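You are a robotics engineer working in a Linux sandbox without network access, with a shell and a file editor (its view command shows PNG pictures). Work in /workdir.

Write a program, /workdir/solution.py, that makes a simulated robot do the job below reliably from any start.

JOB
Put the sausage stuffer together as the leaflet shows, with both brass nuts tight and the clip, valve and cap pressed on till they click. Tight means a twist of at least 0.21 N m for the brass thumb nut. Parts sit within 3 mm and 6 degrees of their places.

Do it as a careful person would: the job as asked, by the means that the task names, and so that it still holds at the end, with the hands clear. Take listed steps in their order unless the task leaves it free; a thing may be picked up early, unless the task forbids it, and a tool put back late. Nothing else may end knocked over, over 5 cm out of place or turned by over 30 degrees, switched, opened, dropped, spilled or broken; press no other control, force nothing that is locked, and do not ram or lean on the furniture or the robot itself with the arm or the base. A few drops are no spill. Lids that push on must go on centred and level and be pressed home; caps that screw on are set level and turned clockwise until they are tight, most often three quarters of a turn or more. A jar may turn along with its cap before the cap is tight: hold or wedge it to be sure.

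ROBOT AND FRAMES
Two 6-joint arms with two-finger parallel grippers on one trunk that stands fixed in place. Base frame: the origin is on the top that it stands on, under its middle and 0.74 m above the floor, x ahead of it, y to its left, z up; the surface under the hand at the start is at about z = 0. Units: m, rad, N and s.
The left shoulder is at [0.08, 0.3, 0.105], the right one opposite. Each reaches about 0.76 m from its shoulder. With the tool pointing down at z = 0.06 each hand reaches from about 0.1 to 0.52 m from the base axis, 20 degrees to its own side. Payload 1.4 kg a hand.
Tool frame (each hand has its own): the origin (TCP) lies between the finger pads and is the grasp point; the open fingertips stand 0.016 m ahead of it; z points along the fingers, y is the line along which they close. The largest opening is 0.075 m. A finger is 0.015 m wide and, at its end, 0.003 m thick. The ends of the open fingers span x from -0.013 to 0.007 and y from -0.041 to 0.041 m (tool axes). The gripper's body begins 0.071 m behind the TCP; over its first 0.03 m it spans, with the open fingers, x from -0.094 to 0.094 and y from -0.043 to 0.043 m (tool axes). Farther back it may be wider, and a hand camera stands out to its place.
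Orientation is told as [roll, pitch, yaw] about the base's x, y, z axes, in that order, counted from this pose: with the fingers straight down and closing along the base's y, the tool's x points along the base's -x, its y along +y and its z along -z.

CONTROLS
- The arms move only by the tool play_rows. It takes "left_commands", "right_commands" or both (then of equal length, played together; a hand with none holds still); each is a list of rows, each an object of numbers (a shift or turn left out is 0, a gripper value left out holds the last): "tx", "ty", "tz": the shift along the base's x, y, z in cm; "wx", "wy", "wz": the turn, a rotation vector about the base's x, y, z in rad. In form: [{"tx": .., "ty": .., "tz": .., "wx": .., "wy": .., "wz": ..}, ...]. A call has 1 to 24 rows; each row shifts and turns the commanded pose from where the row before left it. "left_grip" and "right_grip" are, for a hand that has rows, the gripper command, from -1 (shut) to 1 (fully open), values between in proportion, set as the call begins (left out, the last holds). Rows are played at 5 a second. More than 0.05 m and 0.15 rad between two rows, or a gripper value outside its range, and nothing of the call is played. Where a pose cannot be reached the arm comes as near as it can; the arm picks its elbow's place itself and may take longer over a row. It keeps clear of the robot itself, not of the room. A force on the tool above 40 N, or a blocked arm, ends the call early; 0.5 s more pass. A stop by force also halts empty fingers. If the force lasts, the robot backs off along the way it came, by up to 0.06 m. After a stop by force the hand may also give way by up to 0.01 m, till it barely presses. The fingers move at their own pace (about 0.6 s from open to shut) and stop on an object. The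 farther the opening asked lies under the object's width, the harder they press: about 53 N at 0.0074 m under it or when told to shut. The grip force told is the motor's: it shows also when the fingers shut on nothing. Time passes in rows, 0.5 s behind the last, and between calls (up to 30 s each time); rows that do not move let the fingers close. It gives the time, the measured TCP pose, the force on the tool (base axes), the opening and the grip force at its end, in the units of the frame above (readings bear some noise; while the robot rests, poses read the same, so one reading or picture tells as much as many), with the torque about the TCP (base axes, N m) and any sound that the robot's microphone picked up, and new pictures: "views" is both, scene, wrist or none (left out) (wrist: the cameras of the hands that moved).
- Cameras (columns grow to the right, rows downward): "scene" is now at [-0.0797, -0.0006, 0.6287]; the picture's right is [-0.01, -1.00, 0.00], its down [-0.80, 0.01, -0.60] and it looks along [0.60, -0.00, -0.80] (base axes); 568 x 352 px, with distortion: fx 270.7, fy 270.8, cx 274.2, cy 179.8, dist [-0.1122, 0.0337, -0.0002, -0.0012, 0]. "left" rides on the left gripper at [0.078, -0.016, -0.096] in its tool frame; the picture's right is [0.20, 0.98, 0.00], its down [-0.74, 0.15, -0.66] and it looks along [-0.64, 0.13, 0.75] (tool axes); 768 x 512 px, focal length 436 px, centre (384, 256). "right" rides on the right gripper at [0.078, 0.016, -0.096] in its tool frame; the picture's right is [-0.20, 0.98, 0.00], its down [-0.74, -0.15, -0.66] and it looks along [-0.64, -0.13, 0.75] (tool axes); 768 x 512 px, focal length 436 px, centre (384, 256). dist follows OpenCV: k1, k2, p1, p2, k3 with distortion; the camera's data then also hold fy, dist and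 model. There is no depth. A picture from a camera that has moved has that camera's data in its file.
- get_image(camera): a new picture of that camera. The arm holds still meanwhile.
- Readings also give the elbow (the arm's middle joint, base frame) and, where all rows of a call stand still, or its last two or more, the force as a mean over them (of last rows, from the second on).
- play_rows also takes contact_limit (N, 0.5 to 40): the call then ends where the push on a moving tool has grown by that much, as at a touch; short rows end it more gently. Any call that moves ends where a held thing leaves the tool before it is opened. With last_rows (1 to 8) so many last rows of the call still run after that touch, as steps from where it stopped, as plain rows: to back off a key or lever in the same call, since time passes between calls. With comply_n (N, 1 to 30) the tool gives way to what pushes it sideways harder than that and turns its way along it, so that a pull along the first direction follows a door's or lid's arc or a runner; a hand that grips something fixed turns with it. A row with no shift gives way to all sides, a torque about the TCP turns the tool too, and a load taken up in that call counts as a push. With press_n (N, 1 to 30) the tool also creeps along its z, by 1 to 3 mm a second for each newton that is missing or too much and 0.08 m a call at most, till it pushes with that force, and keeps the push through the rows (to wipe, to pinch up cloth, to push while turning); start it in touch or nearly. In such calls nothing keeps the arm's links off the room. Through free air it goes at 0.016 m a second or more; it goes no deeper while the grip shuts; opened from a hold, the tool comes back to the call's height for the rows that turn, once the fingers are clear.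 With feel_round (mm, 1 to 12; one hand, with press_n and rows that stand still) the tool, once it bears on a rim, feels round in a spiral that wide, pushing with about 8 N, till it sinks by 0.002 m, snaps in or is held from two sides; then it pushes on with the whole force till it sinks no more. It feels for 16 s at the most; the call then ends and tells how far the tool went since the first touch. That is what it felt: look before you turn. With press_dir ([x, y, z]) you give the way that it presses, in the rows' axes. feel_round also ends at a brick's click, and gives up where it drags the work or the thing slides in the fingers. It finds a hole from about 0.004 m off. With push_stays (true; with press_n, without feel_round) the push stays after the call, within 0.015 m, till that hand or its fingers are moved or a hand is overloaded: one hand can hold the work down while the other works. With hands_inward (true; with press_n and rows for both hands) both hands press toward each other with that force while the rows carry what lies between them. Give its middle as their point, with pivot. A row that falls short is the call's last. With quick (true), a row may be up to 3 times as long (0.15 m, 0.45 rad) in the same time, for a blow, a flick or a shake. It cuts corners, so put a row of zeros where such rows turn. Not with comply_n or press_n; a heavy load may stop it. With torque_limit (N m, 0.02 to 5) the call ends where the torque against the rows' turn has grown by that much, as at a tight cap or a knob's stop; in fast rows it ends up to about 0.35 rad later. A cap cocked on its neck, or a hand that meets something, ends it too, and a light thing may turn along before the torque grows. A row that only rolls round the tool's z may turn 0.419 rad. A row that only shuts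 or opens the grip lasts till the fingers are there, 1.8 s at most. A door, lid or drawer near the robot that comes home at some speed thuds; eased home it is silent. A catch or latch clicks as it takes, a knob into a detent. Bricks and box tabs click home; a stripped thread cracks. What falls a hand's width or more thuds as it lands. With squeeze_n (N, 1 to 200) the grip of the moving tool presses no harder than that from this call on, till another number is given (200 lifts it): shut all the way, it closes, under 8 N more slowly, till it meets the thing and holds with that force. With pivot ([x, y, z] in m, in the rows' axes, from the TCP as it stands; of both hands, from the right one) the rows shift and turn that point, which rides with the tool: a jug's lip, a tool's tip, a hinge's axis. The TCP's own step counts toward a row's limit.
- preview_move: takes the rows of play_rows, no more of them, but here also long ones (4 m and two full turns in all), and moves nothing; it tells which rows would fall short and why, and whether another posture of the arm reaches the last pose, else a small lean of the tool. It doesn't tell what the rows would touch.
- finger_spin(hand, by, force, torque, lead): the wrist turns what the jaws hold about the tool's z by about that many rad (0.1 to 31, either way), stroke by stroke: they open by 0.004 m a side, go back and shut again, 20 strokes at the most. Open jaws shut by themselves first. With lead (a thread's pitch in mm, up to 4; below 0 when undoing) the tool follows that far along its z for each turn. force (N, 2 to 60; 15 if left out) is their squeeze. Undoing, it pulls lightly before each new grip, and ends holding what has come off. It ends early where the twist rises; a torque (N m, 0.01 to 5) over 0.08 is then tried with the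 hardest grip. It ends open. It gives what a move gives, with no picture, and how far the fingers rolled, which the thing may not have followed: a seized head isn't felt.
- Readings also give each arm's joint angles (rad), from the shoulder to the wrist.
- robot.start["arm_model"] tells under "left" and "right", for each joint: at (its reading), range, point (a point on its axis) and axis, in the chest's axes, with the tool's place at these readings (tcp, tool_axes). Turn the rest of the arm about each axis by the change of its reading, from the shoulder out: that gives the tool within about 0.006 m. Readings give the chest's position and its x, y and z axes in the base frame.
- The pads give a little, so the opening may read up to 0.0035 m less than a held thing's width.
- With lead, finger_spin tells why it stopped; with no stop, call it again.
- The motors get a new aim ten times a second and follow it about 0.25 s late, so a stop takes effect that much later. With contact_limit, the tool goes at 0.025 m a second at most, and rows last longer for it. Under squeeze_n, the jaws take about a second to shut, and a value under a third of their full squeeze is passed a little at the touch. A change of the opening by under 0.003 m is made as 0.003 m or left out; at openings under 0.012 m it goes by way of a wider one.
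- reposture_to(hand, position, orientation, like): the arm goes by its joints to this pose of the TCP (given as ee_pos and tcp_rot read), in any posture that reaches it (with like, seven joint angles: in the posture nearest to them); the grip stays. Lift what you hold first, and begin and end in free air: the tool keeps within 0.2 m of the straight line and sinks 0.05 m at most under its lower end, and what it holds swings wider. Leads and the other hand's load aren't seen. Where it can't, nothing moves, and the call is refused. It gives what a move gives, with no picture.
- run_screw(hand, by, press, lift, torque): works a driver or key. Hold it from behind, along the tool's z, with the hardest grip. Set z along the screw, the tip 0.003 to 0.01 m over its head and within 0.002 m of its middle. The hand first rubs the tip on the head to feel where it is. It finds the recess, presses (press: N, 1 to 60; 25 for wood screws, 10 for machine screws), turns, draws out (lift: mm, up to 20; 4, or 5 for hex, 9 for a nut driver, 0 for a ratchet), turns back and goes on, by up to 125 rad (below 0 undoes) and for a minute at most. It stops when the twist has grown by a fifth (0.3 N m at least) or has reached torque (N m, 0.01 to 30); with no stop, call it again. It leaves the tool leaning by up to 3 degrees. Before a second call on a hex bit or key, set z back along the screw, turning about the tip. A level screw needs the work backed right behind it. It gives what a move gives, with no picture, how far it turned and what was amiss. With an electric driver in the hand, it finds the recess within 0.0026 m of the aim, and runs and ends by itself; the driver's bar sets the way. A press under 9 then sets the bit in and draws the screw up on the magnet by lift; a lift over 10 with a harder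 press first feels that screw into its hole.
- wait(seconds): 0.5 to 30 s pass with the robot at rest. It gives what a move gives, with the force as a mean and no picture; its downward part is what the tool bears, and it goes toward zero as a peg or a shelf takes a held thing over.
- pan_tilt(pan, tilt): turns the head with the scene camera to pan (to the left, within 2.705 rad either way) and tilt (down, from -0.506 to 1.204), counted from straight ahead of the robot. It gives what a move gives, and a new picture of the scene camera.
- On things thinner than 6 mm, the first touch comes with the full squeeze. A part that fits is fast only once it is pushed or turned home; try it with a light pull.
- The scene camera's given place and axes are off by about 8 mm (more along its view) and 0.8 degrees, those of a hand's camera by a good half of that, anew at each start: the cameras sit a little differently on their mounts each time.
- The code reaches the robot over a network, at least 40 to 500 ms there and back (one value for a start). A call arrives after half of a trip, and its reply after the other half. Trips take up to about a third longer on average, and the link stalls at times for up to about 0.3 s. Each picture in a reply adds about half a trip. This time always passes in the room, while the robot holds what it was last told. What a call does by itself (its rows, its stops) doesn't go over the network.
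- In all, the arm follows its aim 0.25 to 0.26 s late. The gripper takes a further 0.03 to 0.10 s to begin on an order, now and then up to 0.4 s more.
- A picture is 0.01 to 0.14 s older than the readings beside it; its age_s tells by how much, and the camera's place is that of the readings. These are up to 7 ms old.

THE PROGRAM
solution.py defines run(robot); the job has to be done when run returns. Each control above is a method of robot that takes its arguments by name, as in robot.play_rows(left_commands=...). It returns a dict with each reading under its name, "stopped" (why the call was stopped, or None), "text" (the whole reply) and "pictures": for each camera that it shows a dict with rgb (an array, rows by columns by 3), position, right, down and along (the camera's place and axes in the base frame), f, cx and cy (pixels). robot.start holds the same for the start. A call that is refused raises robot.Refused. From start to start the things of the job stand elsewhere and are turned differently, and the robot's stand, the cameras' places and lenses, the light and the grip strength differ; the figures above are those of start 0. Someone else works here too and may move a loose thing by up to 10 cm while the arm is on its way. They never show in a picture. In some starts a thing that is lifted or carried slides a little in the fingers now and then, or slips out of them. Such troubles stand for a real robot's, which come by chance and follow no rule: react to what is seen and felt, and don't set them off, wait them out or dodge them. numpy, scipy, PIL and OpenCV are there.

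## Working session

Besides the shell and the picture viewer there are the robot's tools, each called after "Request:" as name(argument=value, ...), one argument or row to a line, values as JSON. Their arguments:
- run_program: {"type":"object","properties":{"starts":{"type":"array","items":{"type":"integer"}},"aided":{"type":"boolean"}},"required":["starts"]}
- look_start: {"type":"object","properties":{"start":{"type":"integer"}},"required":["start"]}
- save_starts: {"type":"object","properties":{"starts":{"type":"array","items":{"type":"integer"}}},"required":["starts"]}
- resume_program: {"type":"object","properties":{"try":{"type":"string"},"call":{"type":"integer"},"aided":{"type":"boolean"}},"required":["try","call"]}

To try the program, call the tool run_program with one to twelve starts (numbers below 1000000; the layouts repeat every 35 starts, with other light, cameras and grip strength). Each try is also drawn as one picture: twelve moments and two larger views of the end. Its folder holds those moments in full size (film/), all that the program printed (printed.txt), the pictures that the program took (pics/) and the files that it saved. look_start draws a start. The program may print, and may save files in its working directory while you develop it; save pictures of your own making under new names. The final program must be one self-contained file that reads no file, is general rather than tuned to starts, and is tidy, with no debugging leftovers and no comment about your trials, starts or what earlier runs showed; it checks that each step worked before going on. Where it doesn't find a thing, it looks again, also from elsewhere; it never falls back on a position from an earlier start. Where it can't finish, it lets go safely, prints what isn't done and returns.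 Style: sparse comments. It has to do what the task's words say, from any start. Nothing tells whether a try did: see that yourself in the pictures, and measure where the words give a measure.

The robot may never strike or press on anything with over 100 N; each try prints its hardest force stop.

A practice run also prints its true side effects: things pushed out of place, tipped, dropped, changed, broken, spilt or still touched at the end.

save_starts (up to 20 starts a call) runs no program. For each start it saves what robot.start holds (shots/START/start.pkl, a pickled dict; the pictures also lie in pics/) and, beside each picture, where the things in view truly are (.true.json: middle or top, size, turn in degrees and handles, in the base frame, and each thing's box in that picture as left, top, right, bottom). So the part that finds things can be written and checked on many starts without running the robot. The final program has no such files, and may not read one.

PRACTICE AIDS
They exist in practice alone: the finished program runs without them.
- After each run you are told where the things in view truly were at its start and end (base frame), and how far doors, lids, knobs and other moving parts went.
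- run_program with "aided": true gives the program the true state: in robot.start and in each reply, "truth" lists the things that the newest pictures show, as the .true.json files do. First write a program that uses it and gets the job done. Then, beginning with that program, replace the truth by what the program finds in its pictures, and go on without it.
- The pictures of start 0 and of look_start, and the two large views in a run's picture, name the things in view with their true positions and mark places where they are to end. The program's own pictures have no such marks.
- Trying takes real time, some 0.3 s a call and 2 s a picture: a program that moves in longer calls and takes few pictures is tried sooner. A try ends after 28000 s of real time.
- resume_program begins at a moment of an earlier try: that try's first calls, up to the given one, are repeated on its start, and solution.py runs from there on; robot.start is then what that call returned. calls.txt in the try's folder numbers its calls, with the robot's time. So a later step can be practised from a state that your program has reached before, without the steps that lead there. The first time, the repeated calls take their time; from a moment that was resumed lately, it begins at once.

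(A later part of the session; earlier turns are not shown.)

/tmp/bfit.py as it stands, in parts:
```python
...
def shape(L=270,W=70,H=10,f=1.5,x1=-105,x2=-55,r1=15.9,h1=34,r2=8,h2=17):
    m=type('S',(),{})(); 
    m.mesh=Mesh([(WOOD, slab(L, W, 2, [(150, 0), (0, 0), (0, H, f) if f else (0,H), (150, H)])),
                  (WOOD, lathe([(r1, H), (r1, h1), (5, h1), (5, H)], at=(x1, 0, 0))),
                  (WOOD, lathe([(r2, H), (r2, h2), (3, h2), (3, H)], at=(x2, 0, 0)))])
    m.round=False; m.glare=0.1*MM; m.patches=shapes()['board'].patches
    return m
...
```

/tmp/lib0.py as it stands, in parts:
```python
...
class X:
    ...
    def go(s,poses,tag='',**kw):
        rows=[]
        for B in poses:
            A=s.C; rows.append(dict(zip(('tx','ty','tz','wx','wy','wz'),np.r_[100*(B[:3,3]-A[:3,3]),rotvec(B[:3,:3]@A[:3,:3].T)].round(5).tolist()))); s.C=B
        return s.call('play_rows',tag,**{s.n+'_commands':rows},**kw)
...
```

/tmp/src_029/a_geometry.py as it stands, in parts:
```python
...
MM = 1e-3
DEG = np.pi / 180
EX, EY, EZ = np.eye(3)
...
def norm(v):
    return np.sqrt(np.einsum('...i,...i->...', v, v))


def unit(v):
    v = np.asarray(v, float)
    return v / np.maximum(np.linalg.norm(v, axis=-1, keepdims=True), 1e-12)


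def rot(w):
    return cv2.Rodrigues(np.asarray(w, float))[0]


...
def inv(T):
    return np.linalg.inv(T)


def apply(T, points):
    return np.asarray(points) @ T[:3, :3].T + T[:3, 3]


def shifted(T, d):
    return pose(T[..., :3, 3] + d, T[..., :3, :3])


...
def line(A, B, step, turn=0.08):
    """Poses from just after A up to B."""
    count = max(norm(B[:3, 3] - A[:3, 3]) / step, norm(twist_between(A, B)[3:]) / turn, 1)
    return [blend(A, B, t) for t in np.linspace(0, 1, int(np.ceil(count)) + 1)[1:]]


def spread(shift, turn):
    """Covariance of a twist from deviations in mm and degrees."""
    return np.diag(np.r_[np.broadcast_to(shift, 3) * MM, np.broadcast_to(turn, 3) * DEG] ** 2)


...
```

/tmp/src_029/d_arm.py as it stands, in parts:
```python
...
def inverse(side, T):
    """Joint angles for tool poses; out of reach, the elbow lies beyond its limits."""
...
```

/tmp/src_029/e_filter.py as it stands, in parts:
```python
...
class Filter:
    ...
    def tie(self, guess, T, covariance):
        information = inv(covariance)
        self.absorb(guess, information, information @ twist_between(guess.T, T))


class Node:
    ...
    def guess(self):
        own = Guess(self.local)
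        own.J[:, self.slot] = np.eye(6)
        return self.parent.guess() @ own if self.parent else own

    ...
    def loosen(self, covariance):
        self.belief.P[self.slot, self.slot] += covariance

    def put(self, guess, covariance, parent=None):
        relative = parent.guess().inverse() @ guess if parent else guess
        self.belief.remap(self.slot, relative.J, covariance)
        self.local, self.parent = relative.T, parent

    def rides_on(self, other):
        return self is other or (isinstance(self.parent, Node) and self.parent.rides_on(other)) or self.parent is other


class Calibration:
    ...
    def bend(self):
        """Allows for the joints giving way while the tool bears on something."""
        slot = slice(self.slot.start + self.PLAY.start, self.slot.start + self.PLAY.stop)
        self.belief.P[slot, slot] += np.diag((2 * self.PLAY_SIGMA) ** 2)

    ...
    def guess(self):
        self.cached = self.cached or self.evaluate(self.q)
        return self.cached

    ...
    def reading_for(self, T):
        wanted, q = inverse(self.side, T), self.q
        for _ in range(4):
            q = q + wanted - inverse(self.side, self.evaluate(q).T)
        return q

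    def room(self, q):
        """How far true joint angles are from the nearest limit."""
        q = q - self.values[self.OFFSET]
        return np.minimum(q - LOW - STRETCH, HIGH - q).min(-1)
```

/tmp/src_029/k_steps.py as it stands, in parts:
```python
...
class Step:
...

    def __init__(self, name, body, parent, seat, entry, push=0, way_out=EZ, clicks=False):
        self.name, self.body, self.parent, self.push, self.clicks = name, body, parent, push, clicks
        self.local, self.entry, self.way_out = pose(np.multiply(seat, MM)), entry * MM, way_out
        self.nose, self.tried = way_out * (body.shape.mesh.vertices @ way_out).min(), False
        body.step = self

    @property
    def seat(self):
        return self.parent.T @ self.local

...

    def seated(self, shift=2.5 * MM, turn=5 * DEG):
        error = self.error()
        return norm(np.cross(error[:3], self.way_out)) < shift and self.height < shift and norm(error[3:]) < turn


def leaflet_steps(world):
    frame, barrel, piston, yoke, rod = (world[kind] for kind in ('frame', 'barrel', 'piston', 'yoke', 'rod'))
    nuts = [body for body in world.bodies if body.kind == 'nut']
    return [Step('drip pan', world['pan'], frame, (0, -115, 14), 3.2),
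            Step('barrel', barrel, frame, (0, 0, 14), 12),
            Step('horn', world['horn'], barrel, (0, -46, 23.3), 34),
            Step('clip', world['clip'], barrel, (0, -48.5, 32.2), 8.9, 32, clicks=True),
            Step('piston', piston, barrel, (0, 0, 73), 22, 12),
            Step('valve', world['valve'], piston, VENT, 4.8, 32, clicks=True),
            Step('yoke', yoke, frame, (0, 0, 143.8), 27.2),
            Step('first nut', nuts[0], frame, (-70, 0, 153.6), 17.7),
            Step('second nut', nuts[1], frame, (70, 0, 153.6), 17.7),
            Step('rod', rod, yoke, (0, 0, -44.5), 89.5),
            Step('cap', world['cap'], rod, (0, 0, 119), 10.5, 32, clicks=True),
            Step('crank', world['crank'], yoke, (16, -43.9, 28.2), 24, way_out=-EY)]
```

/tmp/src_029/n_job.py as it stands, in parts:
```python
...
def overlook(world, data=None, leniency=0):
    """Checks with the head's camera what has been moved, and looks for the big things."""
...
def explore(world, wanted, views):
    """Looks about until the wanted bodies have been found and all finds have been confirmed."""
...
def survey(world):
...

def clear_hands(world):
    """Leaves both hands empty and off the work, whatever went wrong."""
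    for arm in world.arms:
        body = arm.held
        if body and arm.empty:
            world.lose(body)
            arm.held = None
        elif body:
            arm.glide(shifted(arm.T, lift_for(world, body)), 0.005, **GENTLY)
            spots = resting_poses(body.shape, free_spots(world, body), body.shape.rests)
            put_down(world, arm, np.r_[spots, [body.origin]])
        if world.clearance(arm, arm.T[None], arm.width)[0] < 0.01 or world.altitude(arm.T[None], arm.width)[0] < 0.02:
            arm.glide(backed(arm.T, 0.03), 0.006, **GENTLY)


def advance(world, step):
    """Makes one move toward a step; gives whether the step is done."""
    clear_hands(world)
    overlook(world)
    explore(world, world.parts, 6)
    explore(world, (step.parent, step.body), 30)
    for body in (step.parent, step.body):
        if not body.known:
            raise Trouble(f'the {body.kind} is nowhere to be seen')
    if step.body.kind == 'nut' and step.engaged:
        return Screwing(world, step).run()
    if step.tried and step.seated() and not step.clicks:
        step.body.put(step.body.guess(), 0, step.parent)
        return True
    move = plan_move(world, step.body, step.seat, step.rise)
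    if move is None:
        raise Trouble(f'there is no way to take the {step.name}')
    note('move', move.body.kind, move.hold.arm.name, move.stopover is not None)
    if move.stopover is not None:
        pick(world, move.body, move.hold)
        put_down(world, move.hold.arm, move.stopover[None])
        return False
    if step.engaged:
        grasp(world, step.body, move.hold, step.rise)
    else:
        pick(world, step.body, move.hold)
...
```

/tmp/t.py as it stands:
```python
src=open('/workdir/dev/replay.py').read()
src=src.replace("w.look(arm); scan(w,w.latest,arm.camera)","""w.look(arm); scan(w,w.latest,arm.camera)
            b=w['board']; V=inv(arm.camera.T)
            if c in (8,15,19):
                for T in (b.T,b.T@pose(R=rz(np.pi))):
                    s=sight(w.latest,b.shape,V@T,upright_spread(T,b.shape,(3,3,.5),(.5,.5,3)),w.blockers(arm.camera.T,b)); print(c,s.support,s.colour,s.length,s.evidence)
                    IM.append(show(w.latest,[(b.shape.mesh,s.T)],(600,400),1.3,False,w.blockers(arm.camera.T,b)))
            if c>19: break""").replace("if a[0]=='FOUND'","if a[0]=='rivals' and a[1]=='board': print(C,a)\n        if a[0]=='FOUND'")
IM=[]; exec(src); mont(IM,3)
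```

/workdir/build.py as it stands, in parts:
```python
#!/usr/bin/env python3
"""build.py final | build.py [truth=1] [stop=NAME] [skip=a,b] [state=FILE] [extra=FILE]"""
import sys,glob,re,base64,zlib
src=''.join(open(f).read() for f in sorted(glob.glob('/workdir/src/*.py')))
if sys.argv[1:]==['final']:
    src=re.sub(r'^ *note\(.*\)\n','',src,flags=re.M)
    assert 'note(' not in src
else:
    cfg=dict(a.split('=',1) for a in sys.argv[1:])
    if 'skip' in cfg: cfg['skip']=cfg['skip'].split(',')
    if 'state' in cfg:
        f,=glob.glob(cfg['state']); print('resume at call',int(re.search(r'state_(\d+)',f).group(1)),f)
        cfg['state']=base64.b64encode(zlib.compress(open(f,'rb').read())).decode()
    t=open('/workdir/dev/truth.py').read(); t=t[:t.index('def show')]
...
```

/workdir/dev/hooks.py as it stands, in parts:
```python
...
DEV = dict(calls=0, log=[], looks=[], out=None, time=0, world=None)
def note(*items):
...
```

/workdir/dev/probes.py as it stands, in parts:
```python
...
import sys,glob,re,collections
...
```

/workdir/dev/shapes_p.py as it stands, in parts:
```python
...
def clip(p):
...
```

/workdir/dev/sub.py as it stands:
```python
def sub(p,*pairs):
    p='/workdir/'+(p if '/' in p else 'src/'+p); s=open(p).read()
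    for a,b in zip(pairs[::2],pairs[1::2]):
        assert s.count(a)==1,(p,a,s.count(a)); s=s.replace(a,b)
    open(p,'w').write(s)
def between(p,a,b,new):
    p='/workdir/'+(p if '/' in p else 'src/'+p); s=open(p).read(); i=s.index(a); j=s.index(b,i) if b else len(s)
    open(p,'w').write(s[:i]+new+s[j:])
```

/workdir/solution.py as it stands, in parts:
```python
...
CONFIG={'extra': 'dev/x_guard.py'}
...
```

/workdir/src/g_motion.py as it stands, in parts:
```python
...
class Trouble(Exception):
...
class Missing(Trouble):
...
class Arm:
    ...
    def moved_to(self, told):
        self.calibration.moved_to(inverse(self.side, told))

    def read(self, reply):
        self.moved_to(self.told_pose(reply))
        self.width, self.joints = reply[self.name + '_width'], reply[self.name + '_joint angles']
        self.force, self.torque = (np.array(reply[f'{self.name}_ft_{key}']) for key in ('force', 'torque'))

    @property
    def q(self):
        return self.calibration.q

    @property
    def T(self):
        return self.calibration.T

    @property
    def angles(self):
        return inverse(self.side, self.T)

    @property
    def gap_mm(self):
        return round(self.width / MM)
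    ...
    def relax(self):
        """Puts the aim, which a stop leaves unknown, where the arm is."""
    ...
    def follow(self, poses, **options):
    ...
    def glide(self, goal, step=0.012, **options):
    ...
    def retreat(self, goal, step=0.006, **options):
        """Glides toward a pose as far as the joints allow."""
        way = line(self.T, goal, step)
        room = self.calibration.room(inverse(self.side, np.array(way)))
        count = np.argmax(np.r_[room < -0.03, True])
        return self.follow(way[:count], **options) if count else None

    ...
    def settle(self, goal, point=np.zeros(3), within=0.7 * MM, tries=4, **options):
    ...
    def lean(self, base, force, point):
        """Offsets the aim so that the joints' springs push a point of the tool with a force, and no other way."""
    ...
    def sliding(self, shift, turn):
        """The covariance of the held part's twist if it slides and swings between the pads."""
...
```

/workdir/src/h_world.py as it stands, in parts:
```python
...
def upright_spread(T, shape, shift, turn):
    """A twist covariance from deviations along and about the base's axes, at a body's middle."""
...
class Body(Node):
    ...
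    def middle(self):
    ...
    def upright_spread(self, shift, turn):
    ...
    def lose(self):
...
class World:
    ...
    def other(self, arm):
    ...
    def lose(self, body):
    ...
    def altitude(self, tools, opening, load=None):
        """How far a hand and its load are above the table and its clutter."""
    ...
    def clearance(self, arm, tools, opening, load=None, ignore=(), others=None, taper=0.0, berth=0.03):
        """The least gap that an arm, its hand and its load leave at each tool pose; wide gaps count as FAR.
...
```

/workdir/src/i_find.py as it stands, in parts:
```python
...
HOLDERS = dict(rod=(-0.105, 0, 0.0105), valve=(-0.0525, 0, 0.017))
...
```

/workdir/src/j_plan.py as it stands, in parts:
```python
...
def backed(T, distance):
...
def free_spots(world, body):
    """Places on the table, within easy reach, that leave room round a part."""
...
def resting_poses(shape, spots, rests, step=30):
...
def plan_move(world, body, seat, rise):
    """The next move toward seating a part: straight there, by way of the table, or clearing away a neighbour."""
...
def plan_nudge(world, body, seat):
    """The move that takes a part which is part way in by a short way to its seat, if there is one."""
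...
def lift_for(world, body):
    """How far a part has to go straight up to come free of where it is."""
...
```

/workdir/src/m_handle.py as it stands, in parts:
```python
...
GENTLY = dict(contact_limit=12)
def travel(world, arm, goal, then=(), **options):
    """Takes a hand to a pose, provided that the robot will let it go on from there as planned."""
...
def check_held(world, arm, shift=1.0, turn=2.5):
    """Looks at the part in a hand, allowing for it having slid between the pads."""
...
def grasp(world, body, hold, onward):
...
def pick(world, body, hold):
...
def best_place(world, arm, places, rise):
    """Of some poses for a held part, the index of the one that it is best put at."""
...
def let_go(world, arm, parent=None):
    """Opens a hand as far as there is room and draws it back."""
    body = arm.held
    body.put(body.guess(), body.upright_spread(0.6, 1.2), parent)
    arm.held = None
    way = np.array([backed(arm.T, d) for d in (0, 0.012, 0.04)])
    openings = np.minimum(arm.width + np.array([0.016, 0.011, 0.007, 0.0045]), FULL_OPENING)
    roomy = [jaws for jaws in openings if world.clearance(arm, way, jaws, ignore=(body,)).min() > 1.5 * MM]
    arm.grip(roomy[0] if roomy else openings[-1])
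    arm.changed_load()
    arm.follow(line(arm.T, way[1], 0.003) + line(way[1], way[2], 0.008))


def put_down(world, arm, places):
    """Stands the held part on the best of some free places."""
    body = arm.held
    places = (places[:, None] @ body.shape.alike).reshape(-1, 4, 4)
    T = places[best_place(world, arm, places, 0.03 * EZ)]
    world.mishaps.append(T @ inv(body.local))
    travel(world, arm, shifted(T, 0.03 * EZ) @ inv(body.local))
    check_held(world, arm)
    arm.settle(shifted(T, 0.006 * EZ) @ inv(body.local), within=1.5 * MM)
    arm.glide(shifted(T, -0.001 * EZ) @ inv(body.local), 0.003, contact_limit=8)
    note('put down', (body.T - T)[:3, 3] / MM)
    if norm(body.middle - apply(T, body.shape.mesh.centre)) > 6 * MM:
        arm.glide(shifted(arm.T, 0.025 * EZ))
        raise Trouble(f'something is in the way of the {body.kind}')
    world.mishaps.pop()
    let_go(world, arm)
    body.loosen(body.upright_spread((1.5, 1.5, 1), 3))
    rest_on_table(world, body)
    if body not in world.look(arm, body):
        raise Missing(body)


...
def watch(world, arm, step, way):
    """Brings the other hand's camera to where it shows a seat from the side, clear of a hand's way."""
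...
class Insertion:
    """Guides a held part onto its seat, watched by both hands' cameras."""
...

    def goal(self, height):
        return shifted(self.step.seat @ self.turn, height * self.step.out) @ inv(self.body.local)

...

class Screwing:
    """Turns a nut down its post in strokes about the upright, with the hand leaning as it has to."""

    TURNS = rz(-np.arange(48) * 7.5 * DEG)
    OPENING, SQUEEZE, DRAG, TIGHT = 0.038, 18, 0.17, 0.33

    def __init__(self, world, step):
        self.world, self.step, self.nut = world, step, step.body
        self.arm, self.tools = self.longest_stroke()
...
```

```bash
cd /workdir; cat > /tmp/e2.py <<'EOF'
import sys; sys.path.insert(0,'dev')
from sub import *
sub('src/g_motion.py','np.r_[room < -0.03, True]','np.r_[room < min(room[0], 0) - 0.03, True]')
sub('src/m_handle.py',
'''    arm.follow(line(arm.T, way[1], 0.003) + line(way[1], way[2], 0.008))''',
'''    arm.retreat(way[2], 0.004)''',
'''    check_held(world, arm)
    arm.settle(shifted(T, 0.006 * EZ) @ inv(body.local), within=1.5 * MM)
    arm.glide(shifted(T, -0.001 * EZ) @ inv(body.local), 0.003, contact_limit=8)
    note('put down', (body.T - T)[:3, 3] / MM)
    if norm(body.middle - apply(T, body.shape.mesh.centre)) > 6 * MM:
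        arm.glide(shifted(arm.T, 0.025 * EZ))
        raise Trouble(f'something is in the way of the {body.kind}')
''','''    check_held(world, arm)
    arm.settle(shifted(T, 0.008 * EZ) @ inv(body.local), within=2 * MM, tries=2, **GENTLY)
    for _ in range(3):
        arm.glide(shifted(T, -0.001 * EZ) @ inv(body.local), 0.003, contact_limit=8)
        note('put down', (body.T - T)[:3, 3] / MM)
        if (abs(body.middle - apply(T, body.shape.mesh.centre)) < (0.01, 0.01, 0.003)).all():
            break
        check_held(world, arm, 2, 4)
    else:
        if body.middle[2] - apply(T, body.shape.mesh.centre)[2] > 0.008:
            raise Trouble(f'something is in the way of the {body.kind}')
''')
between('src/m_handle.py','    def goal(self, height):','class Screwing:','''    def goal(self, height, aside=0):
        return shifted(self.step.seat @ self.turn, height * self.step.out + aside) @ inv(self.body.local)

    @property
    def nose(self):
        return apply(self.body.local @ inv(self.turn), self.step.nose)

    @property
    def clicked(self):
        return self.step.clicks and self.world.clicks > self.clicks_before

    @property
    def home(self):
        return self.clicked if self.step.clicks else self.step.height < (12 if self.body.kind == 'nut' else 5) * MM

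    def look(self):
        if self.arm.held and self.arm.empty:
            raise Trouble(f'the {self.body.kind} has slipped out')
        cameras = (self.arm, self.world.other(self.arm))[:1 + self.watched]
        seen = [self.body in self.world.look(arm, self.body, self.step.parent) for arm in cameras]
        note('look', self.step.name, self.step.error())
        return any(seen)

    def touched(self):
        """Looks again, allowing for the arm, the part and the work having given way."""
        self.arm.calibration.bend()
        self.body.loosen(self.arm.sliding(0.3, 1))
        for base in self.world.known:
            if self.step.parent.rides_on(base):
                base.loosen(base.upright_spread((0.2, 0.2, 0.03), (0.05, 0.05, 3 if base.kind == 'piston' else 0.3)))
        self.look()

    def hover(self):
        way = [self.goal(0), backed(self.goal(0), 0.04)]
        if not self.step.engaged:
            travel(self.world, self.arm, self.goal(self.step.entry + 0.012), way)
        check_held(self.world, self.arm)
        self.watched = watch(self.world, self.arm, self.step, way)

    def coax(self, strokes, centre=0):
        """Rubs the nose in a widening spiral over what it has met, till it sinks."""
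        arm, step, effort = self.arm, self.step, 3
        sunk = step.height - 0.6 * step.dip - 1.5 * MM
        for k in range(strokes):
            goal = self.goal(step.height, centre + 0.13 * MM * k * rot(0.9 * k * step.out) @ step.seat[:3, 0])
            miss = arm.miss(goal, self.nose)
            pull = effort * miss / max(norm(miss), 1 * MM)
            stopped = arm.lean(arm.calibration.reading_for(goal) + arm.bias, pull - step.bearing * step.out, self.nose)
            note('   rub', k, miss @ step.seat[:3, :3] / MM, effort, step.error(), arm.force @ step.seat[:3, :3])
            if stopped or self.clicked or step.height < sunk:
                break
            effort = np.clip(effort + np.clip(1.5 * arm.miss(goal, self.nose) @ unit(miss) / MM - 0.5, -2, 1.5), 0, 9)
        arm.relax()
        self.touched()
        note('coaxed', k, step.error())

    def enter(self):
        """Lines the part up and lowers it a little way in, feeling for the opening if it misses."""
        arm, step = self.arm, self.step
        for attempt in range(5):
            arm.settle(self.goal(step.entry + 0.007, step.aside), self.nose, 2 * MM, 2, **GENTLY)
            if not self.look():
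                self.body.loosen(arm.sliding(4, 8))
                if not self.look():
                    raise Trouble(f'the {self.body.kind} does not show in the hand')
            best_place(self.world, arm, (step.seat @ self.turn)[None], step.rise)
            arm.glide(self.goal(step.entry + 0.003, step.aside), 0.002, **GENTLY)
            self.look()
            stopped = arm.glide(self.goal(step.entry - step.dip - 2 * MM, step.aside / 3), 0.0015, contact_limit=7)
            self.touched()
            note('probe', bool(stopped), 'in by', (step.entry - step.height) / MM)
            if not (step.engaged or self.clicked):
                self.coax(min(10 + 7 * attempt, 24))
            if step.engaged or self.clicked:
                return
        raise Trouble(f'the {self.body.kind} does not go in')

    def slide(self):
        """Pushes the part lightly toward its seat, coaxing it past what stops it on the way."""
        step, stalls = self.step, 0
        while stalls < 4 and not self.clicked:
            before = step.height
            stopped = self.arm.glide(self.goal(-1.5 * MM), 0.003, contact_limit=10)
            self.touched()
            note('slid', bool(stopped))
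            stalls += 1 if step.height > before - 2 * MM else 0.5
            if step.height < 2 * MM or self.body.kind == 'nut' or stalls >= 1 and step.height < 8 * MM:
                break
            if stalls >= 1.5:
                self.coax(24, self.arm.miss(self.goal(step.height), self.nose) * (0 if stalls < 2.5 else -1))

    def press(self):
        """Pushes harder and harder, up to the step's force or a click."""
        arm, step, base = self.arm, self.step, self.arm.aim
        if self.clicked or not step.push:
            return
        for force in np.arange(6, 1.4 * step.push, 5):
            stopped = arm.lean(base, -force * step.out, self.nose)
            note('pressed', force, arm.force, step.error())
            if stopped or self.clicked or arm.force @ step.out > step.push:
                break
        arm.relax()
        self.touched()

    def withdraw(self):
        self.arm.retreat(shifted(self.arm.T, (self.step.entry + 0.01 - self.step.height) * self.step.out), 0.003,
                         contact_limit=15)

    def run(self):
        """Gives whether the part is seen, or was heard, to be on its seat once the hand has let go."""
        world, step = self.world, self.step
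        self.hover()
        step.tried = True
        for again in (True, False):
            if not step.engaged:
                try:
                    self.enter()
                except Trouble:
                    world.mishaps.append(self.goal(0))
                    self.withdraw()
                    raise
            self.slide()
            self.press()
            if self.home or not again:
                break
            self.withdraw()
        let_go(world, self.arm, step.parent)
        self.body.loosen(self.body.upright_spread((0.5, 0.5, 2), 1))
        if self.clicked:
            self.body.loosen(spread((0.5, 0.5, 3), 5))
            world.belief.tie(step.parent.guess().inverse() @ self.body.guess(), step.local @ step.turn,
                             spread(0.3, (1, 1, 10)))
        if not self.look() and not self.clicked:
            raise Missing(self.body)
        return self.clicked if step.clicks else step.seated()


''')
sub('src/k_steps.py',
'''way_out=EZ, clicks=False):''','''way_out=EZ, clicks=False, aside=0, bearing=8):''',
'''        body.step = self
''','''        self.forward, self.bearing, body.step = aside * MM, bearing, self
''',
'''    @property
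    def rise(self):''','''    @property
    def aside(self):
        """How far to the front the part is first aimed, where a step in the seat guides it back."""
        return -self.forward * self.seat[:3, 1]

    @property
    def rise(self):''',
'''(0, -46, 23.3), 34),''','''(0, -46, 23.3), 34, aside=1.5, bearing=6),''')
between('src/n_job.py','def clear_hands(world):',None,'''def clear_hands(world):
    """Leaves both hands empty and off the work, whatever went wrong."""
    for arm in world.arms:
        body = arm.held
        if body and arm.empty:
            world.lose(body)
            arm.held = None
        elif body and body.step.tried and body.step.engaged:
            let_go(world, arm, body.step.parent)
        elif body:
            arm.retreat(shifted(arm.T, lift_for(world, body)), 0.005, **GENTLY)
            spots = resting_poses(body.shape, free_spots(world, body), body.shape.rests)
            put_down(world, arm, spots if body.kind in HOLDERS else np.r_[spots, [body.origin]])
        if world.clearance(arm, arm.T[None], arm.width)[0] < 0.01 or world.altitude(arm.T[None], arm.width)[0] < 0.02:
            arm.retreat(backed(arm.T, 0.03), **GENTLY)


def carry_out(world, step, move, nudge):
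    arm = move.hold.arm
    if nudge:
        grasp(world, move.body, move.hold, 0 * EZ)
    else:
        pick(world, move.body, move.hold)
    if move.stopover is None:
        return Insertion(world, arm, step).run() and step.body.kind != 'nut'
    put_down(world, arm, move.stopover[None])
    return False


def advance(world, step):
    """Makes one move toward a step; gives whether the step is done."""
    clear_hands(world)
    overlook(world)
    explore(world, world.parts, 6)
    explore(world, (step.parent, step.body), 30)
    for body in (step.parent, step.body):
        if not body.known:
            raise Trouble(f'the {body.kind} is nowhere to be seen')
    if step.body.kind == 'nut' and step.engaged:
        return Screwing(world, step).run()
    if step.tried and step.seated() and not step.clicks:
        step.body.put(step.body.guess(), 0, step.parent)
        return True
    nudge = plan_nudge(world, step.body, step.seat) if step.engaged else None
    move = nudge or plan_move(world, step.body, step.seat, step.rise)
    if move is None:
        raise Trouble(f'there is no way to take the {step.name}')
    note('move', move.body.kind, move.hold.arm.name, move.stopover is not None)
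    tool = move.body.T @ move.hold.tool
    try:
        return carry_out(world, step, move, nudge)
    except Trouble:
        world.mishaps.append(tool)
        raise


def do_step(world, step):
    setbacks = 0
    for _ in range(30):
        try:
            if advance(world, step):
                step.body.fitted = True
                return
        except Trouble as trouble:
            note('TROUBLE', trouble)
            setbacks += 1
            if setbacks == int(CONFIG.get('setbacks', 14)):
                raise
            if isinstance(trouble, Missing):
                world.lose(trouble.body)
            step.body.sights, step.body.inspections = step.body.sights[-1:], 0
    raise Trouble(f'the {step.name} would not stay on its seat')


def run(robot):
    world = World(robot)
    survey(world)
    piston = world['piston']
    for step in leaflet_steps(world):
        do_step(world, step)
        if step.parent is piston and not piston.step.seated():
            piston.fitted = False
            do_step(world, piston.step)
''')
sub('src/k_steps.py','''    def seated(self, shift=2.5 * MM, turn=5 * DEG):
        error = self.error()
        return norm(np.cross(error[:3], self.way_out)) < shift and self.height < shift and norm(error[3:]) < turn
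''','''    def seated(self):
        error, turn = self.error(), (3 if self.body.kind == 'piston' else 5.5) * DEG
        return max(norm(np.cross(error[:3], self.way_out)), self.height) < 2.5 * MM and norm(error[3:]) < turn
''')
EOF
python3 /tmp/e2.py; grep -n "allow_sliding\|press_n\|mishaps" src/*.py; sed -n 1,40p dev/runs.py
```

```text
src/h_world.py:79:        self.mishaps, self.searched = [], []
src/j_plan.py:96:    for T in world.mishaps:
src/m_handle.py:20:    world.mishaps.append(then[0] if len(then) else goal)
src/m_handle.py:112:        world.mishaps.append(goal)
src/m_handle.py:123:        world.mishaps.append(arm.T)
src/m_handle.py:164:    world.mishaps.append(T @ inv(body.local))
src/m_handle.py:177:    world.mishaps.pop()
src/m_handle.py:338:                    world.mishaps.append(self.goal(0))
src/n_job.py:163:        world.mishaps.append(tool)
exec(open('/workdir/dev/lib.py').read())
_h=open('/workdir/dev/hooks.py').read(); DEV={}
exec(_h[_h.index('def restore'):_h.index('_measure = World')])
def rundir(n):
    if '.' in n: return '/workdir/runs/%03d_start%s'%(int(n.split('.')[0]),n.split('.')[1])
    return glob.glob('/workdir/runs/%s*'%n)[0]
class Run:
    class Refused(Exception): pass
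    def __init__(s,n):
        s.d=rundir(n); s.log=pickle.load(open(s.d+'/log.pkl','rb')); s.k=0
        files=sorted(glob.glob(s.d+'/pics/*.png'),key=lambda f:int(os.path.basename(f).split('_')[0])); s.files={}
        by={}
        for f in files: by.setdefault(os.path.basename(f)[:-4].split('_')[1],[]).append((f,json.load(open(f[:-4]+'.json'))))
        for c,name,kw,r in s.log:
            for cam,p in r['pictures'].items():
                while by.get(cam):
                    f,j=by[cam].pop(0)
                    if abs(np.array(j['position'])-p['position']).max()<1e-6 and abs(np.array(j['along'])-p['along']).max()<1e-6: s.files[c,cam]=f; break
        s.byc={c:(name,kw,r) for c,name,kw,r in s.log}
        s.start=s.reply(0)
        if not s.start['pictures']: s.start['pictures']=pickle.load(open('/workdir/shots/0/start.pkl','rb'))['pictures']
        if os.path.exists(s.d+'/looks.pkl'): s.looks={l[0]:l for l in pickle.load(open(s.d+'/looks.pkl','rb'))}
    def reply(s,c):
        r=dict(s.byc[c][2]); r['pictures']={cam:dict(p,rgb=cv2.imread(s.files[c,cam])[...,::-1]) for cam,p in r['pictures'].items()}; return r
    def __getattr__(s,name):
        if name not in ('play_rows','get_image','pan_tilt','wait'): raise AttributeError(name)
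        def call(**kw):
            s.k+=1; assert s.log[s.k][1]==name,(s.k,name); return s.reply(s.log[s.k][0])
        return call
    def world(s,c,after=True):
        """world, arm and picture of the look at call c"""
        _,name,focus,st0,st1,widths=s.looks[c]; w=World(s)
        restore(w,pickle.loads(pickle.dumps(dict(st1 if after else st0,P=st0['P'].astype(float)))))
        for a,x in zip(w.arms,widths): a.width=x
        arm=w.arms[name=='right']; pic=Picture(s.reply(c)['pictures'][name],arm.table_tone)
        if not arm.held: pic.blank(pic.silhouette(hand_mesh(arm.gap_mm),inv(arm.camera.local)))
        w.focus=[w.bodies[i] for i in focus]
        return w,arm,pic
    def overlay(s,c,kinds=None,size=(700,470),full=False,plain=False,gain=1.3):
        w,arm,pic=s.world(c); V=inv(arm.camera.T)
```

```bash
cd /workdir; python3 - <<'EOF'
import sys; sys.path.insert(0,'dev')
from sub import *
sub('src/m_handle.py','''        world.mishaps.append(arm.T)
''','')
EOF
cat > dev/x_bias.py <<'EOF'


_goal, _enter, _coax = Insertion.goal, Insertion.enter, Insertion.coax


def goal(self, height, aside=0):
    return _goal(self, height, aside + getattr(self, 'off', 0))


def enter(self):
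    self.off, self.count = 1.8 * MM * rot(DEV['calls'] * 2.4 * self.step.out) @ self.step.seat[:3, 0], 0
    note('bias', self.off @ self.step.seat[:3, :3] / MM)
    try:
        _enter(self)
    finally:
        self.off = 0


def coax(self, *a):
    _coax(self, *a)
    self.count = getattr(self, 'count', 0) + 1
    if self.count == 2:
        self.off = 0


Insertion.goal, Insertion.enter, Insertion.coax = goal, enter, coax
EOF
./build.py "stop=piston" extra=dev/x_bias.py
```

```text
(no output)
```

Request:
run_program(
  starts=[0,3,4,9],
  aided=true,
)

```text
start 0: the program ran to its end; ended at 659 s after 449 calls; force stops 0; side effects: none; picture: runs/031_start0/film.png
truly, at the start (base frame, m): stuffer frame middle [0.425, 0.046, 0.086], turned -2.0 degrees; drip pan middle [0.255, 0.012, 0.007], turned -5.0 degrees; filled barrel middle [0.467, 0.246, 0.048], turned -77.0 degrees; stuffing horn middle [0.379, 0.367, 0.012], turned -93.0 degrees; piston middle [0.237, 0.126, 0.018], turned 121.0 degrees; gear yoke middle [0.262, -0.166, 0.023], turned -84.0 degrees; toothed rod middle [0.438, -0.12, 0.075], turned -90.0 degrees; crank middle [0.324, -0.339, 0.01], turned -69.0 degrees; horn clip middle [0.311, 0.419, 0.009], turned -173.0 degrees; air valve middle [0.5, -0.181, 0.007], turned -84.0 degrees; brass thumb nut middle [0.537, -0.255, 0.009], turned 56.0 degrees; brass thumb nut middle [0.363, -0.104, 0.009], turned 28.0 degrees; rod cap middle [0.361, -0.167, 0.011], turned 161.0 degrees; parts board middle [0.438, -0.225, 0.017], turned -90.0 degrees; drying arm middle [0.398, -0.497, 0.019], turned -90.0 degrees; drying arm middle [0.438, -0.497, 0.019], turned -90.0 degrees
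truly, at the end (base frame, m): stuffer frame middle [0.425, 0.046, 0.086], turned -2.0 degrees; drip pan middle [0.423, -0.025, 0.022], turned -2.0 degrees; filled barrel middle [0.426, 0.085, 0.063], turned -1.0 degrees; stuffing horn middle [0.425, 0.003, 0.037], turned -1.0 degrees; piston middle [0.237, 0.126, 0.018], turned 121.0 degrees; gear yoke middle [0.262, -0.166, 0.023], turned -84.0 degrees; toothed rod middle [0.438, -0.12, 0.075], turned -90.0 degrees; crank middle [0.324, -0.339, 0.01], turned -69.0 degrees; horn clip middle [0.426, 0.043, 0.056], turned -1.0 degrees; air valve middle [0.5, -0.181, 0.007], turned -84.0 degrees; brass thumb nut middle [0.537, -0.255, 0.009], turned 56.0 degrees; brass thumb nut middle [0.363, -0.104, 0.009], turned 28.0 degrees; rod cap middle [0.361, -0.167, 0.011], turned 161.0 degrees; parts board middle [0.438, -0.225, 0.017], turned -90.0 degrees; leaflet middle [0.646, 0.058, 0.133], turned -89.0 degrees; drying arm middle [0.318, -0.497, 0.019], turned -90.0 degrees
survey 197s 13 views
calls 449 robot 658s real 1094s cpu 163s MB 363

start 3: the program ran to its end; ended at 670 s after 394 calls; force stops 0; side effects: none; picture: runs/031_start3/film.png
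truly, at the start (base frame, m): stuffer frame middle [0.411, 0.058, 0.086], turned -92.0 degrees; drip pan middle [0.311, 0.224, 0.007], turned -118.0 degrees; filled barrel middle [0.43, 0.242, 0.048], turned -123.0 degrees; stuffing horn middle [0.27, 0.318, 0.012], turned -111.0 degrees; piston middle [0.29, 0.42, 0.018], turned -160.0 degrees; gear yoke middle [0.147, 0.025, 0.023], turned -68.0 degrees; toothed rod middle [0.432, -0.118, 0.075], turned -92.0 degrees; crank middle [0.323, -0.106, 0.01], turned -104.0 degrees; horn clip middle [0.131, 0.183, 0.009], turned 159.0 degrees; air valve middle [0.419, -0.38, 0.007], turned 142.0 degrees; brass thumb nut middle [0.231, -0.152, 0.009], turned 43.0 degrees; brass thumb nut middle [0.433, -0.227, 0.019], turned 25.0 degrees; rod cap middle [0.503, -0.238, 0.011], turned -83.0 degrees; parts board middle [0.428, -0.223, 0.017], turned -92.0 degrees; drying arm middle [0.398, -0.497, 0.019], turned -90.0 degrees; drying arm middle [0.438, -0.497, 0.019], turned -90.0 degrees
truly, at the end (base frame, m): stuffer frame middle [0.411, 0.058, 0.086], turned -92.0 degrees; drip pan middle [0.341, 0.061, 0.022], turned -92.0 degrees; filled barrel middle [0.448, 0.056, 0.063], turned -92.0 degrees; stuffing horn middle [0.367, 0.058, 0.037], turned -92.0 degrees; piston middle [0.29, 0.42, 0.018], turned -160.0 degrees; gear yoke middle [0.147, 0.025, 0.023], turned -68.0 degrees; toothed rod middle [0.432, -0.118, 0.075], turned -92.0 degrees; crank middle [0.323, -0.106, 0.01], turned -104.0 degrees; horn clip middle [0.407, 0.057, 0.056], turned 88.0 degrees; brass thumb nut middle [0.231, -0.152, 0.009], turned 43.0 degrees; brass thumb nut middle [0.433, -0.227, 0.019], turned 25.0 degrees; rod cap middle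 [0.503, -0.238, 0.011], turned -83.0 degrees; leaflet middle [0.643, -0.044, 0.133], turned -87.0 degrees; parts board middle [0.428, -0.223, 0.017], turned -92.0 degrees; broccoli rabe bundle middle [0.253, 0.555, 0.026], turned -90.0 degrees; broccoli rabe bundle middle [0.323, 0.555, 0.026], turned -20.0 degrees
survey 263s 14 views
calls 394 robot 669s real 1019s cpu 173s MB 364

start 4: the program ran to its end; ended at 994 s after 542 calls; force stops 0; side effects: none; picture: runs/031_start4/film.png
truly, at the start (base frame, m): stuffer frame middle [0.392, -0.001, 0.086], turned -94.0 degrees; drip pan middle [0.15, 0.009, 0.007], turned 165.0 degrees; filled barrel middle [0.289, 0.162, 0.048], turned -76.0 degrees; stuffing horn middle [0.294, 0.276, 0.012], turned -83.0 degrees; piston middle [0.457, 0.228, 0.018], turned -133.0 degrees; gear yoke middle [0.221, -0.245, 0.023], turned 11.0 degrees; toothed rod middle [0.478, -0.172, 0.075], turned -93.0 degrees; crank middle [0.234, -0.389, 0.01], turned -52.0 degrees; horn clip middle [0.342, 0.364, 0.009], turned -17.0 degrees; air valve middle [0.237, -0.014, 0.007], turned -128.0 degrees; brass thumb nut middle [0.389, -0.192, 0.009], turned -144.0 degrees; brass thumb nut middle [0.435, -0.328, 0.019], turned -169.0 degrees; rod cap middle [0.389, -0.136, 0.011], turned 74.0 degrees; parts board middle [0.472, -0.277, 0.017], turned -93.0 degrees; broccoli rabe bundle middle [0.393, 0.505, 0.026], turned 50.0 degrees; drying arm middle [0.398, -0.547, 0.019], turned -90.0 degrees
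truly, at the end (base frame, m): stuffer frame middle [0.392, -0.001, 0.086], turned -94.0 degrees; drip pan middle [0.323, 0.003, 0.022], turned 86.0 degrees; filled barrel middle [0.431, -0.004, 0.063], turned -94.0 degrees; stuffing horn middle [0.35, 0.002, 0.037], turned -94.0 degrees; piston middle [0.457, 0.228, 0.018], turned -133.0 degrees; gear yoke middle [0.221, -0.245, 0.023], turned 11.0 degrees; toothed rod middle [0.478, -0.172, 0.075], turned -93.0 degrees; crank middle [0.234, -0.389, 0.01], turned -52.0 degrees; horn clip middle [0.39, -0.001, 0.056], turned -94.0 degrees; air valve middle [0.237, -0.014, 0.007], turned -128.0 degrees; brass thumb nut middle [0.389, -0.192, 0.009], turned -144.0 degrees; brass thumb nut middle [0.435, -0.328, 0.019], turned -169.0 degrees; rod cap middle [0.389, -0.136, 0.011], turned 74.0 degrees; parts board middle [0.472, -0.277, 0.017], turned -93.0 degrees; leaflet middle [0.642, -0.013, 0.133], turned -92.0 degrees; drying arm middle [0.318, -0.547, 0.019], turned -90.0 degrees
survey 246s 13 views
calls 542 robot 992s real 1606s cpu 190s MB 371

start 9: the program ran to its end; ended at 654 s after 375 calls; force stops 0; side effects: none; picture: runs/031_start9/film.png
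truly, at the start (base frame, m): stuffer frame middle [0.401, -0.036, 0.086], turned -91.0 degrees; drip pan middle [0.155, 0.016, 0.007], turned 147.0 degrees; filled barrel middle [0.463, 0.134, 0.048], turned -108.0 degrees; stuffing horn middle [0.393, 0.282, 0.012], turned -57.0 degrees; piston middle [0.617, 0.2, 0.018], turned 6.0 degrees; gear yoke middle [0.211, -0.249, 0.023], turned -82.0 degrees; toothed rod middle [0.433, -0.264, 0.075], turned -91.0 degrees; crank middle [0.322, -0.415, 0.01], turned -71.0 degrees; horn clip middle [0.169, 0.233, 0.009], turned -3.0 degrees; air valve middle [0.365, -0.179, 0.007], turned -93.0 degrees; brass thumb nut middle [0.522, -0.358, 0.009], turned 83.0 degrees; brass thumb nut middle [0.628, -0.397, 0.009], turned -165.0 degrees; rod cap middle [0.506, -0.286, 0.011], turned -112.0 degrees; parts board middle [0.43, -0.369, 0.017], turned -92.0 degrees; broccoli rabe bundle middle [0.393, 0.455, 0.026], turned 50.0 degrees; broccoli rabe bundle middle [0.323, 0.455, 0.026], turned -20.0 degrees
truly, at the end (base frame, m): stuffer frame middle [0.401, -0.036, 0.086], turned -91.0 degrees; drip pan middle [0.332, -0.037, 0.024], turned -91.0 degrees; filled barrel middle [0.44, -0.036, 0.063], turned -90.0 degrees; stuffing horn middle [0.359, -0.036, 0.039], turned -90.0 degrees; piston middle [0.617, 0.2, 0.018], turned 6.0 degrees; gear yoke middle [0.211, -0.249, 0.023], turned -82.0 degrees; toothed rod middle [0.433, -0.264, 0.075], turned -91.0 degrees; crank middle [0.322, -0.415, 0.01], turned -71.0 degrees; horn clip middle [0.399, -0.036, 0.056], turned -90.0 degrees; air valve middle [0.365, -0.179, 0.007], turned -93.0 degrees; brass thumb nut middle [0.628, -0.397, 0.009], turned -165.0 degrees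; rod cap middle [0.506, -0.286, 0.011], turned -112.0 degrees; leaflet middle [0.645, -0.103, 0.133], turned -92.0 degrees; broccoli rabe bundle middle [0.393, 0.455, 0.026], turned 50.0 degrees; broccoli rabe bundle middle [0.323, 0.455, 0.026], turned -20.0 degrees; parts board middle [0.43, -0.369, 0.017], turned -92.0 degrees
survey 345s 20 views
calls 375 robot 653s real 981s cpu 183s MB 349
```

```bash
cd /workdir; python3 dev/t.py 31; python3 dev/probes.py 31; for s in 0 3 4 9; do echo == $s; grep -E "=====|bias|probe|coaxed|TROUBLE|slid |put down" runs/031_start$s/log.txt | cut -c1-110 | sed 's/^#\([0-9]*\) [0-9]*s/\1/' | paste -sd'|' ; done
```

```text
0 |  || 
3 | horn:#257 left arm would meet robot || barrel 2.2mm 0°, horn 1.5mm 7°
4 | horn:#393 horn cannot be put there as it is held || 
9 |  || pan 4.3mm 3°t, horn 3.0mm 2°t
           0       3       4       9      
drip pan   3       4       1       1      
barrel     3       1       2       1      
horn       1m2     1ttm4   3tm3    1      
clip       1       1       1       1      
== 0
90 ===== drip pan|120 bias [ 0.93 -1.54 -0.  ]|130 probe False in by -0.74|143 coaxed 9 [0.5 -1.9 3.5 | -0.3 0.3 0.0]|153 probe True in by -0.74|173 coaxed 16 [1.1 -0.2 2.9 | 0.1 -0.7 0.2]|183 probe True in by 3.42|187 slid True|191 ===== barrel|220 bias [ 1.76  0.38 -0.  ]|231 probe True in by -1.75|244 coaxed 9 [2.2 0.2 13.7 | -0.3 -0.6 -0.1]|254 probe True in by -2.08|274 coaxed 16 [2.6 0.5 13.8 | -0.3 -0.4 0.2]|284 probe True in by -0.87|301 coaxed 13 [-0.0 -1.4 9.3 | 0.2 3.4 0.6]|304 slid False|308 ===== horn|334 put down [-0.22 -0.42 -1.21]|367 bias [ 0.73  1.65 -0.  ]|378 probe True in by -1.00|383 coaxed 1 [-0.0 1.0 28.0 | -0.3 0.5 0.1]|386 slid False|390 ===== clip|422 bias [ 0.64  1.68 -0.  ]|432 probe False in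 by 4.24|436 slid True|439 slid False
== 3
106 ===== drip pan|136 bias [ 1.71 -0.58  0.  ]|147 probe True in by -2.42|151 coaxed 0 [-1.2 0.9 2.4 | -0.4 0.3 0.3]|161 probe True in by -1.56|168 coaxed 3 [1.9 -0.6 2.6 | 0.1 -1.1 0.3]|178 probe True in by -0.43|185 coaxed 3 [-0.3 0.5 2.3 | 0.2 -1.3 -0.2]|194 probe False in by 2.40|197 slid False|201 ===== barrel|234 bias [-1.32  1.22  0.  ]|243 probe False in by 5.37|246 slid False|250 ===== horn|257 TROUBLE the left arm would meet the robot|264 TROUBLE the left arm would meet the robot|291 put down [-1.2   0.29  1.17]|326 bias [-1.78 -0.26  0.  ]|335 probe False in by 7.71|338 slid False|342 ===== clip|371 bias [-0.43 -1.75  0.  ]|380 probe False in by 5.85|384 slid True
== 4
92 ===== drip pan|123 bias [ 1.79 -0.2   0.  ]|132 probe False in by -0.49|137 coaxed 1 [1.7 -0.0 1.9 | -0.1 -1.9 0.1]|140 slid False|144 ===== barrel|175 bias [ 1.01 -1.49  0.  ]|187 probe True in by -4.49|192 coaxed 1 [2.0 0.2 14.8 | 0.1 -0.3 0.4]|202 probe True in by -1.94|216 coaxed 10 [0.7 -1.6 4.1 | -0.2 -0.1 0.2]|219 slid False|223 ===== horn|253 bias [-1.16 -1.38  0.  ]|263 probe True in by 0.57|269 coaxed 2 [-1.3 -1.2 32.3 | 3.6 0.2 0.0]|278 probe False in by 1.71|286 coaxed 4 [-0.1 -1.0 28.6 | 3.2 0.0 0.3]|290 slid True|294 slid True|298 slid True|325 coaxed 23 [0.7 -1.0 18.0 | 1.1 3.4 1.8]|329 slid True|356 coaxed 23 [1.0 -0.6 18.0 | 0.3 -1.1 -0.9]|360 slid True|387 coaxed 23 [1.0 -0.5 18.6 | -0.1 0.1 -0.5]|388 bias [ 0.5   1.73 -0.  ]|393 TROUBLE the horn cannot be put there as it is held|402 put down [-1.08  0.84  0.33]|442 put down [-0.6   1.32  1.05]|471 bias [ 1.51 -0.98 -0.  ]|481 probe False in by 4.00|484 slid False|488 ===== clip|520 bias [-1.27 -1.28 -0.  ]|530 probe False in by 4.56|533 slid False
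== 9
153 ===== drip pan|183 bias [ 1.46 -1.05 -0.  ]|193 probe True in by 0.64|201 coaxed 4 [2.2 -0.6 0.6 | 0.0 -1.1 0.1]|205 slid True|209 ===== barrel|240 bias [-0.83 -1.59 -0.  ]|251 probe True in by 1.35|255 coaxed 0 [0.7 -1.1 0.8 | -0.2 0.3 0.0]|258 slid False|262 ===== horn|293 bias [ 1.56 -0.89  0.  ]|304 probe True in by 0.99|312 coaxed 4 [0.5 0.2 29.8 | 1.4 -0.2 -0.1]|315 slid False|319 ===== clip|353 bias [ 0.93 -1.54 -0.  ]|363 probe False in by 4.85|366 slid False
```

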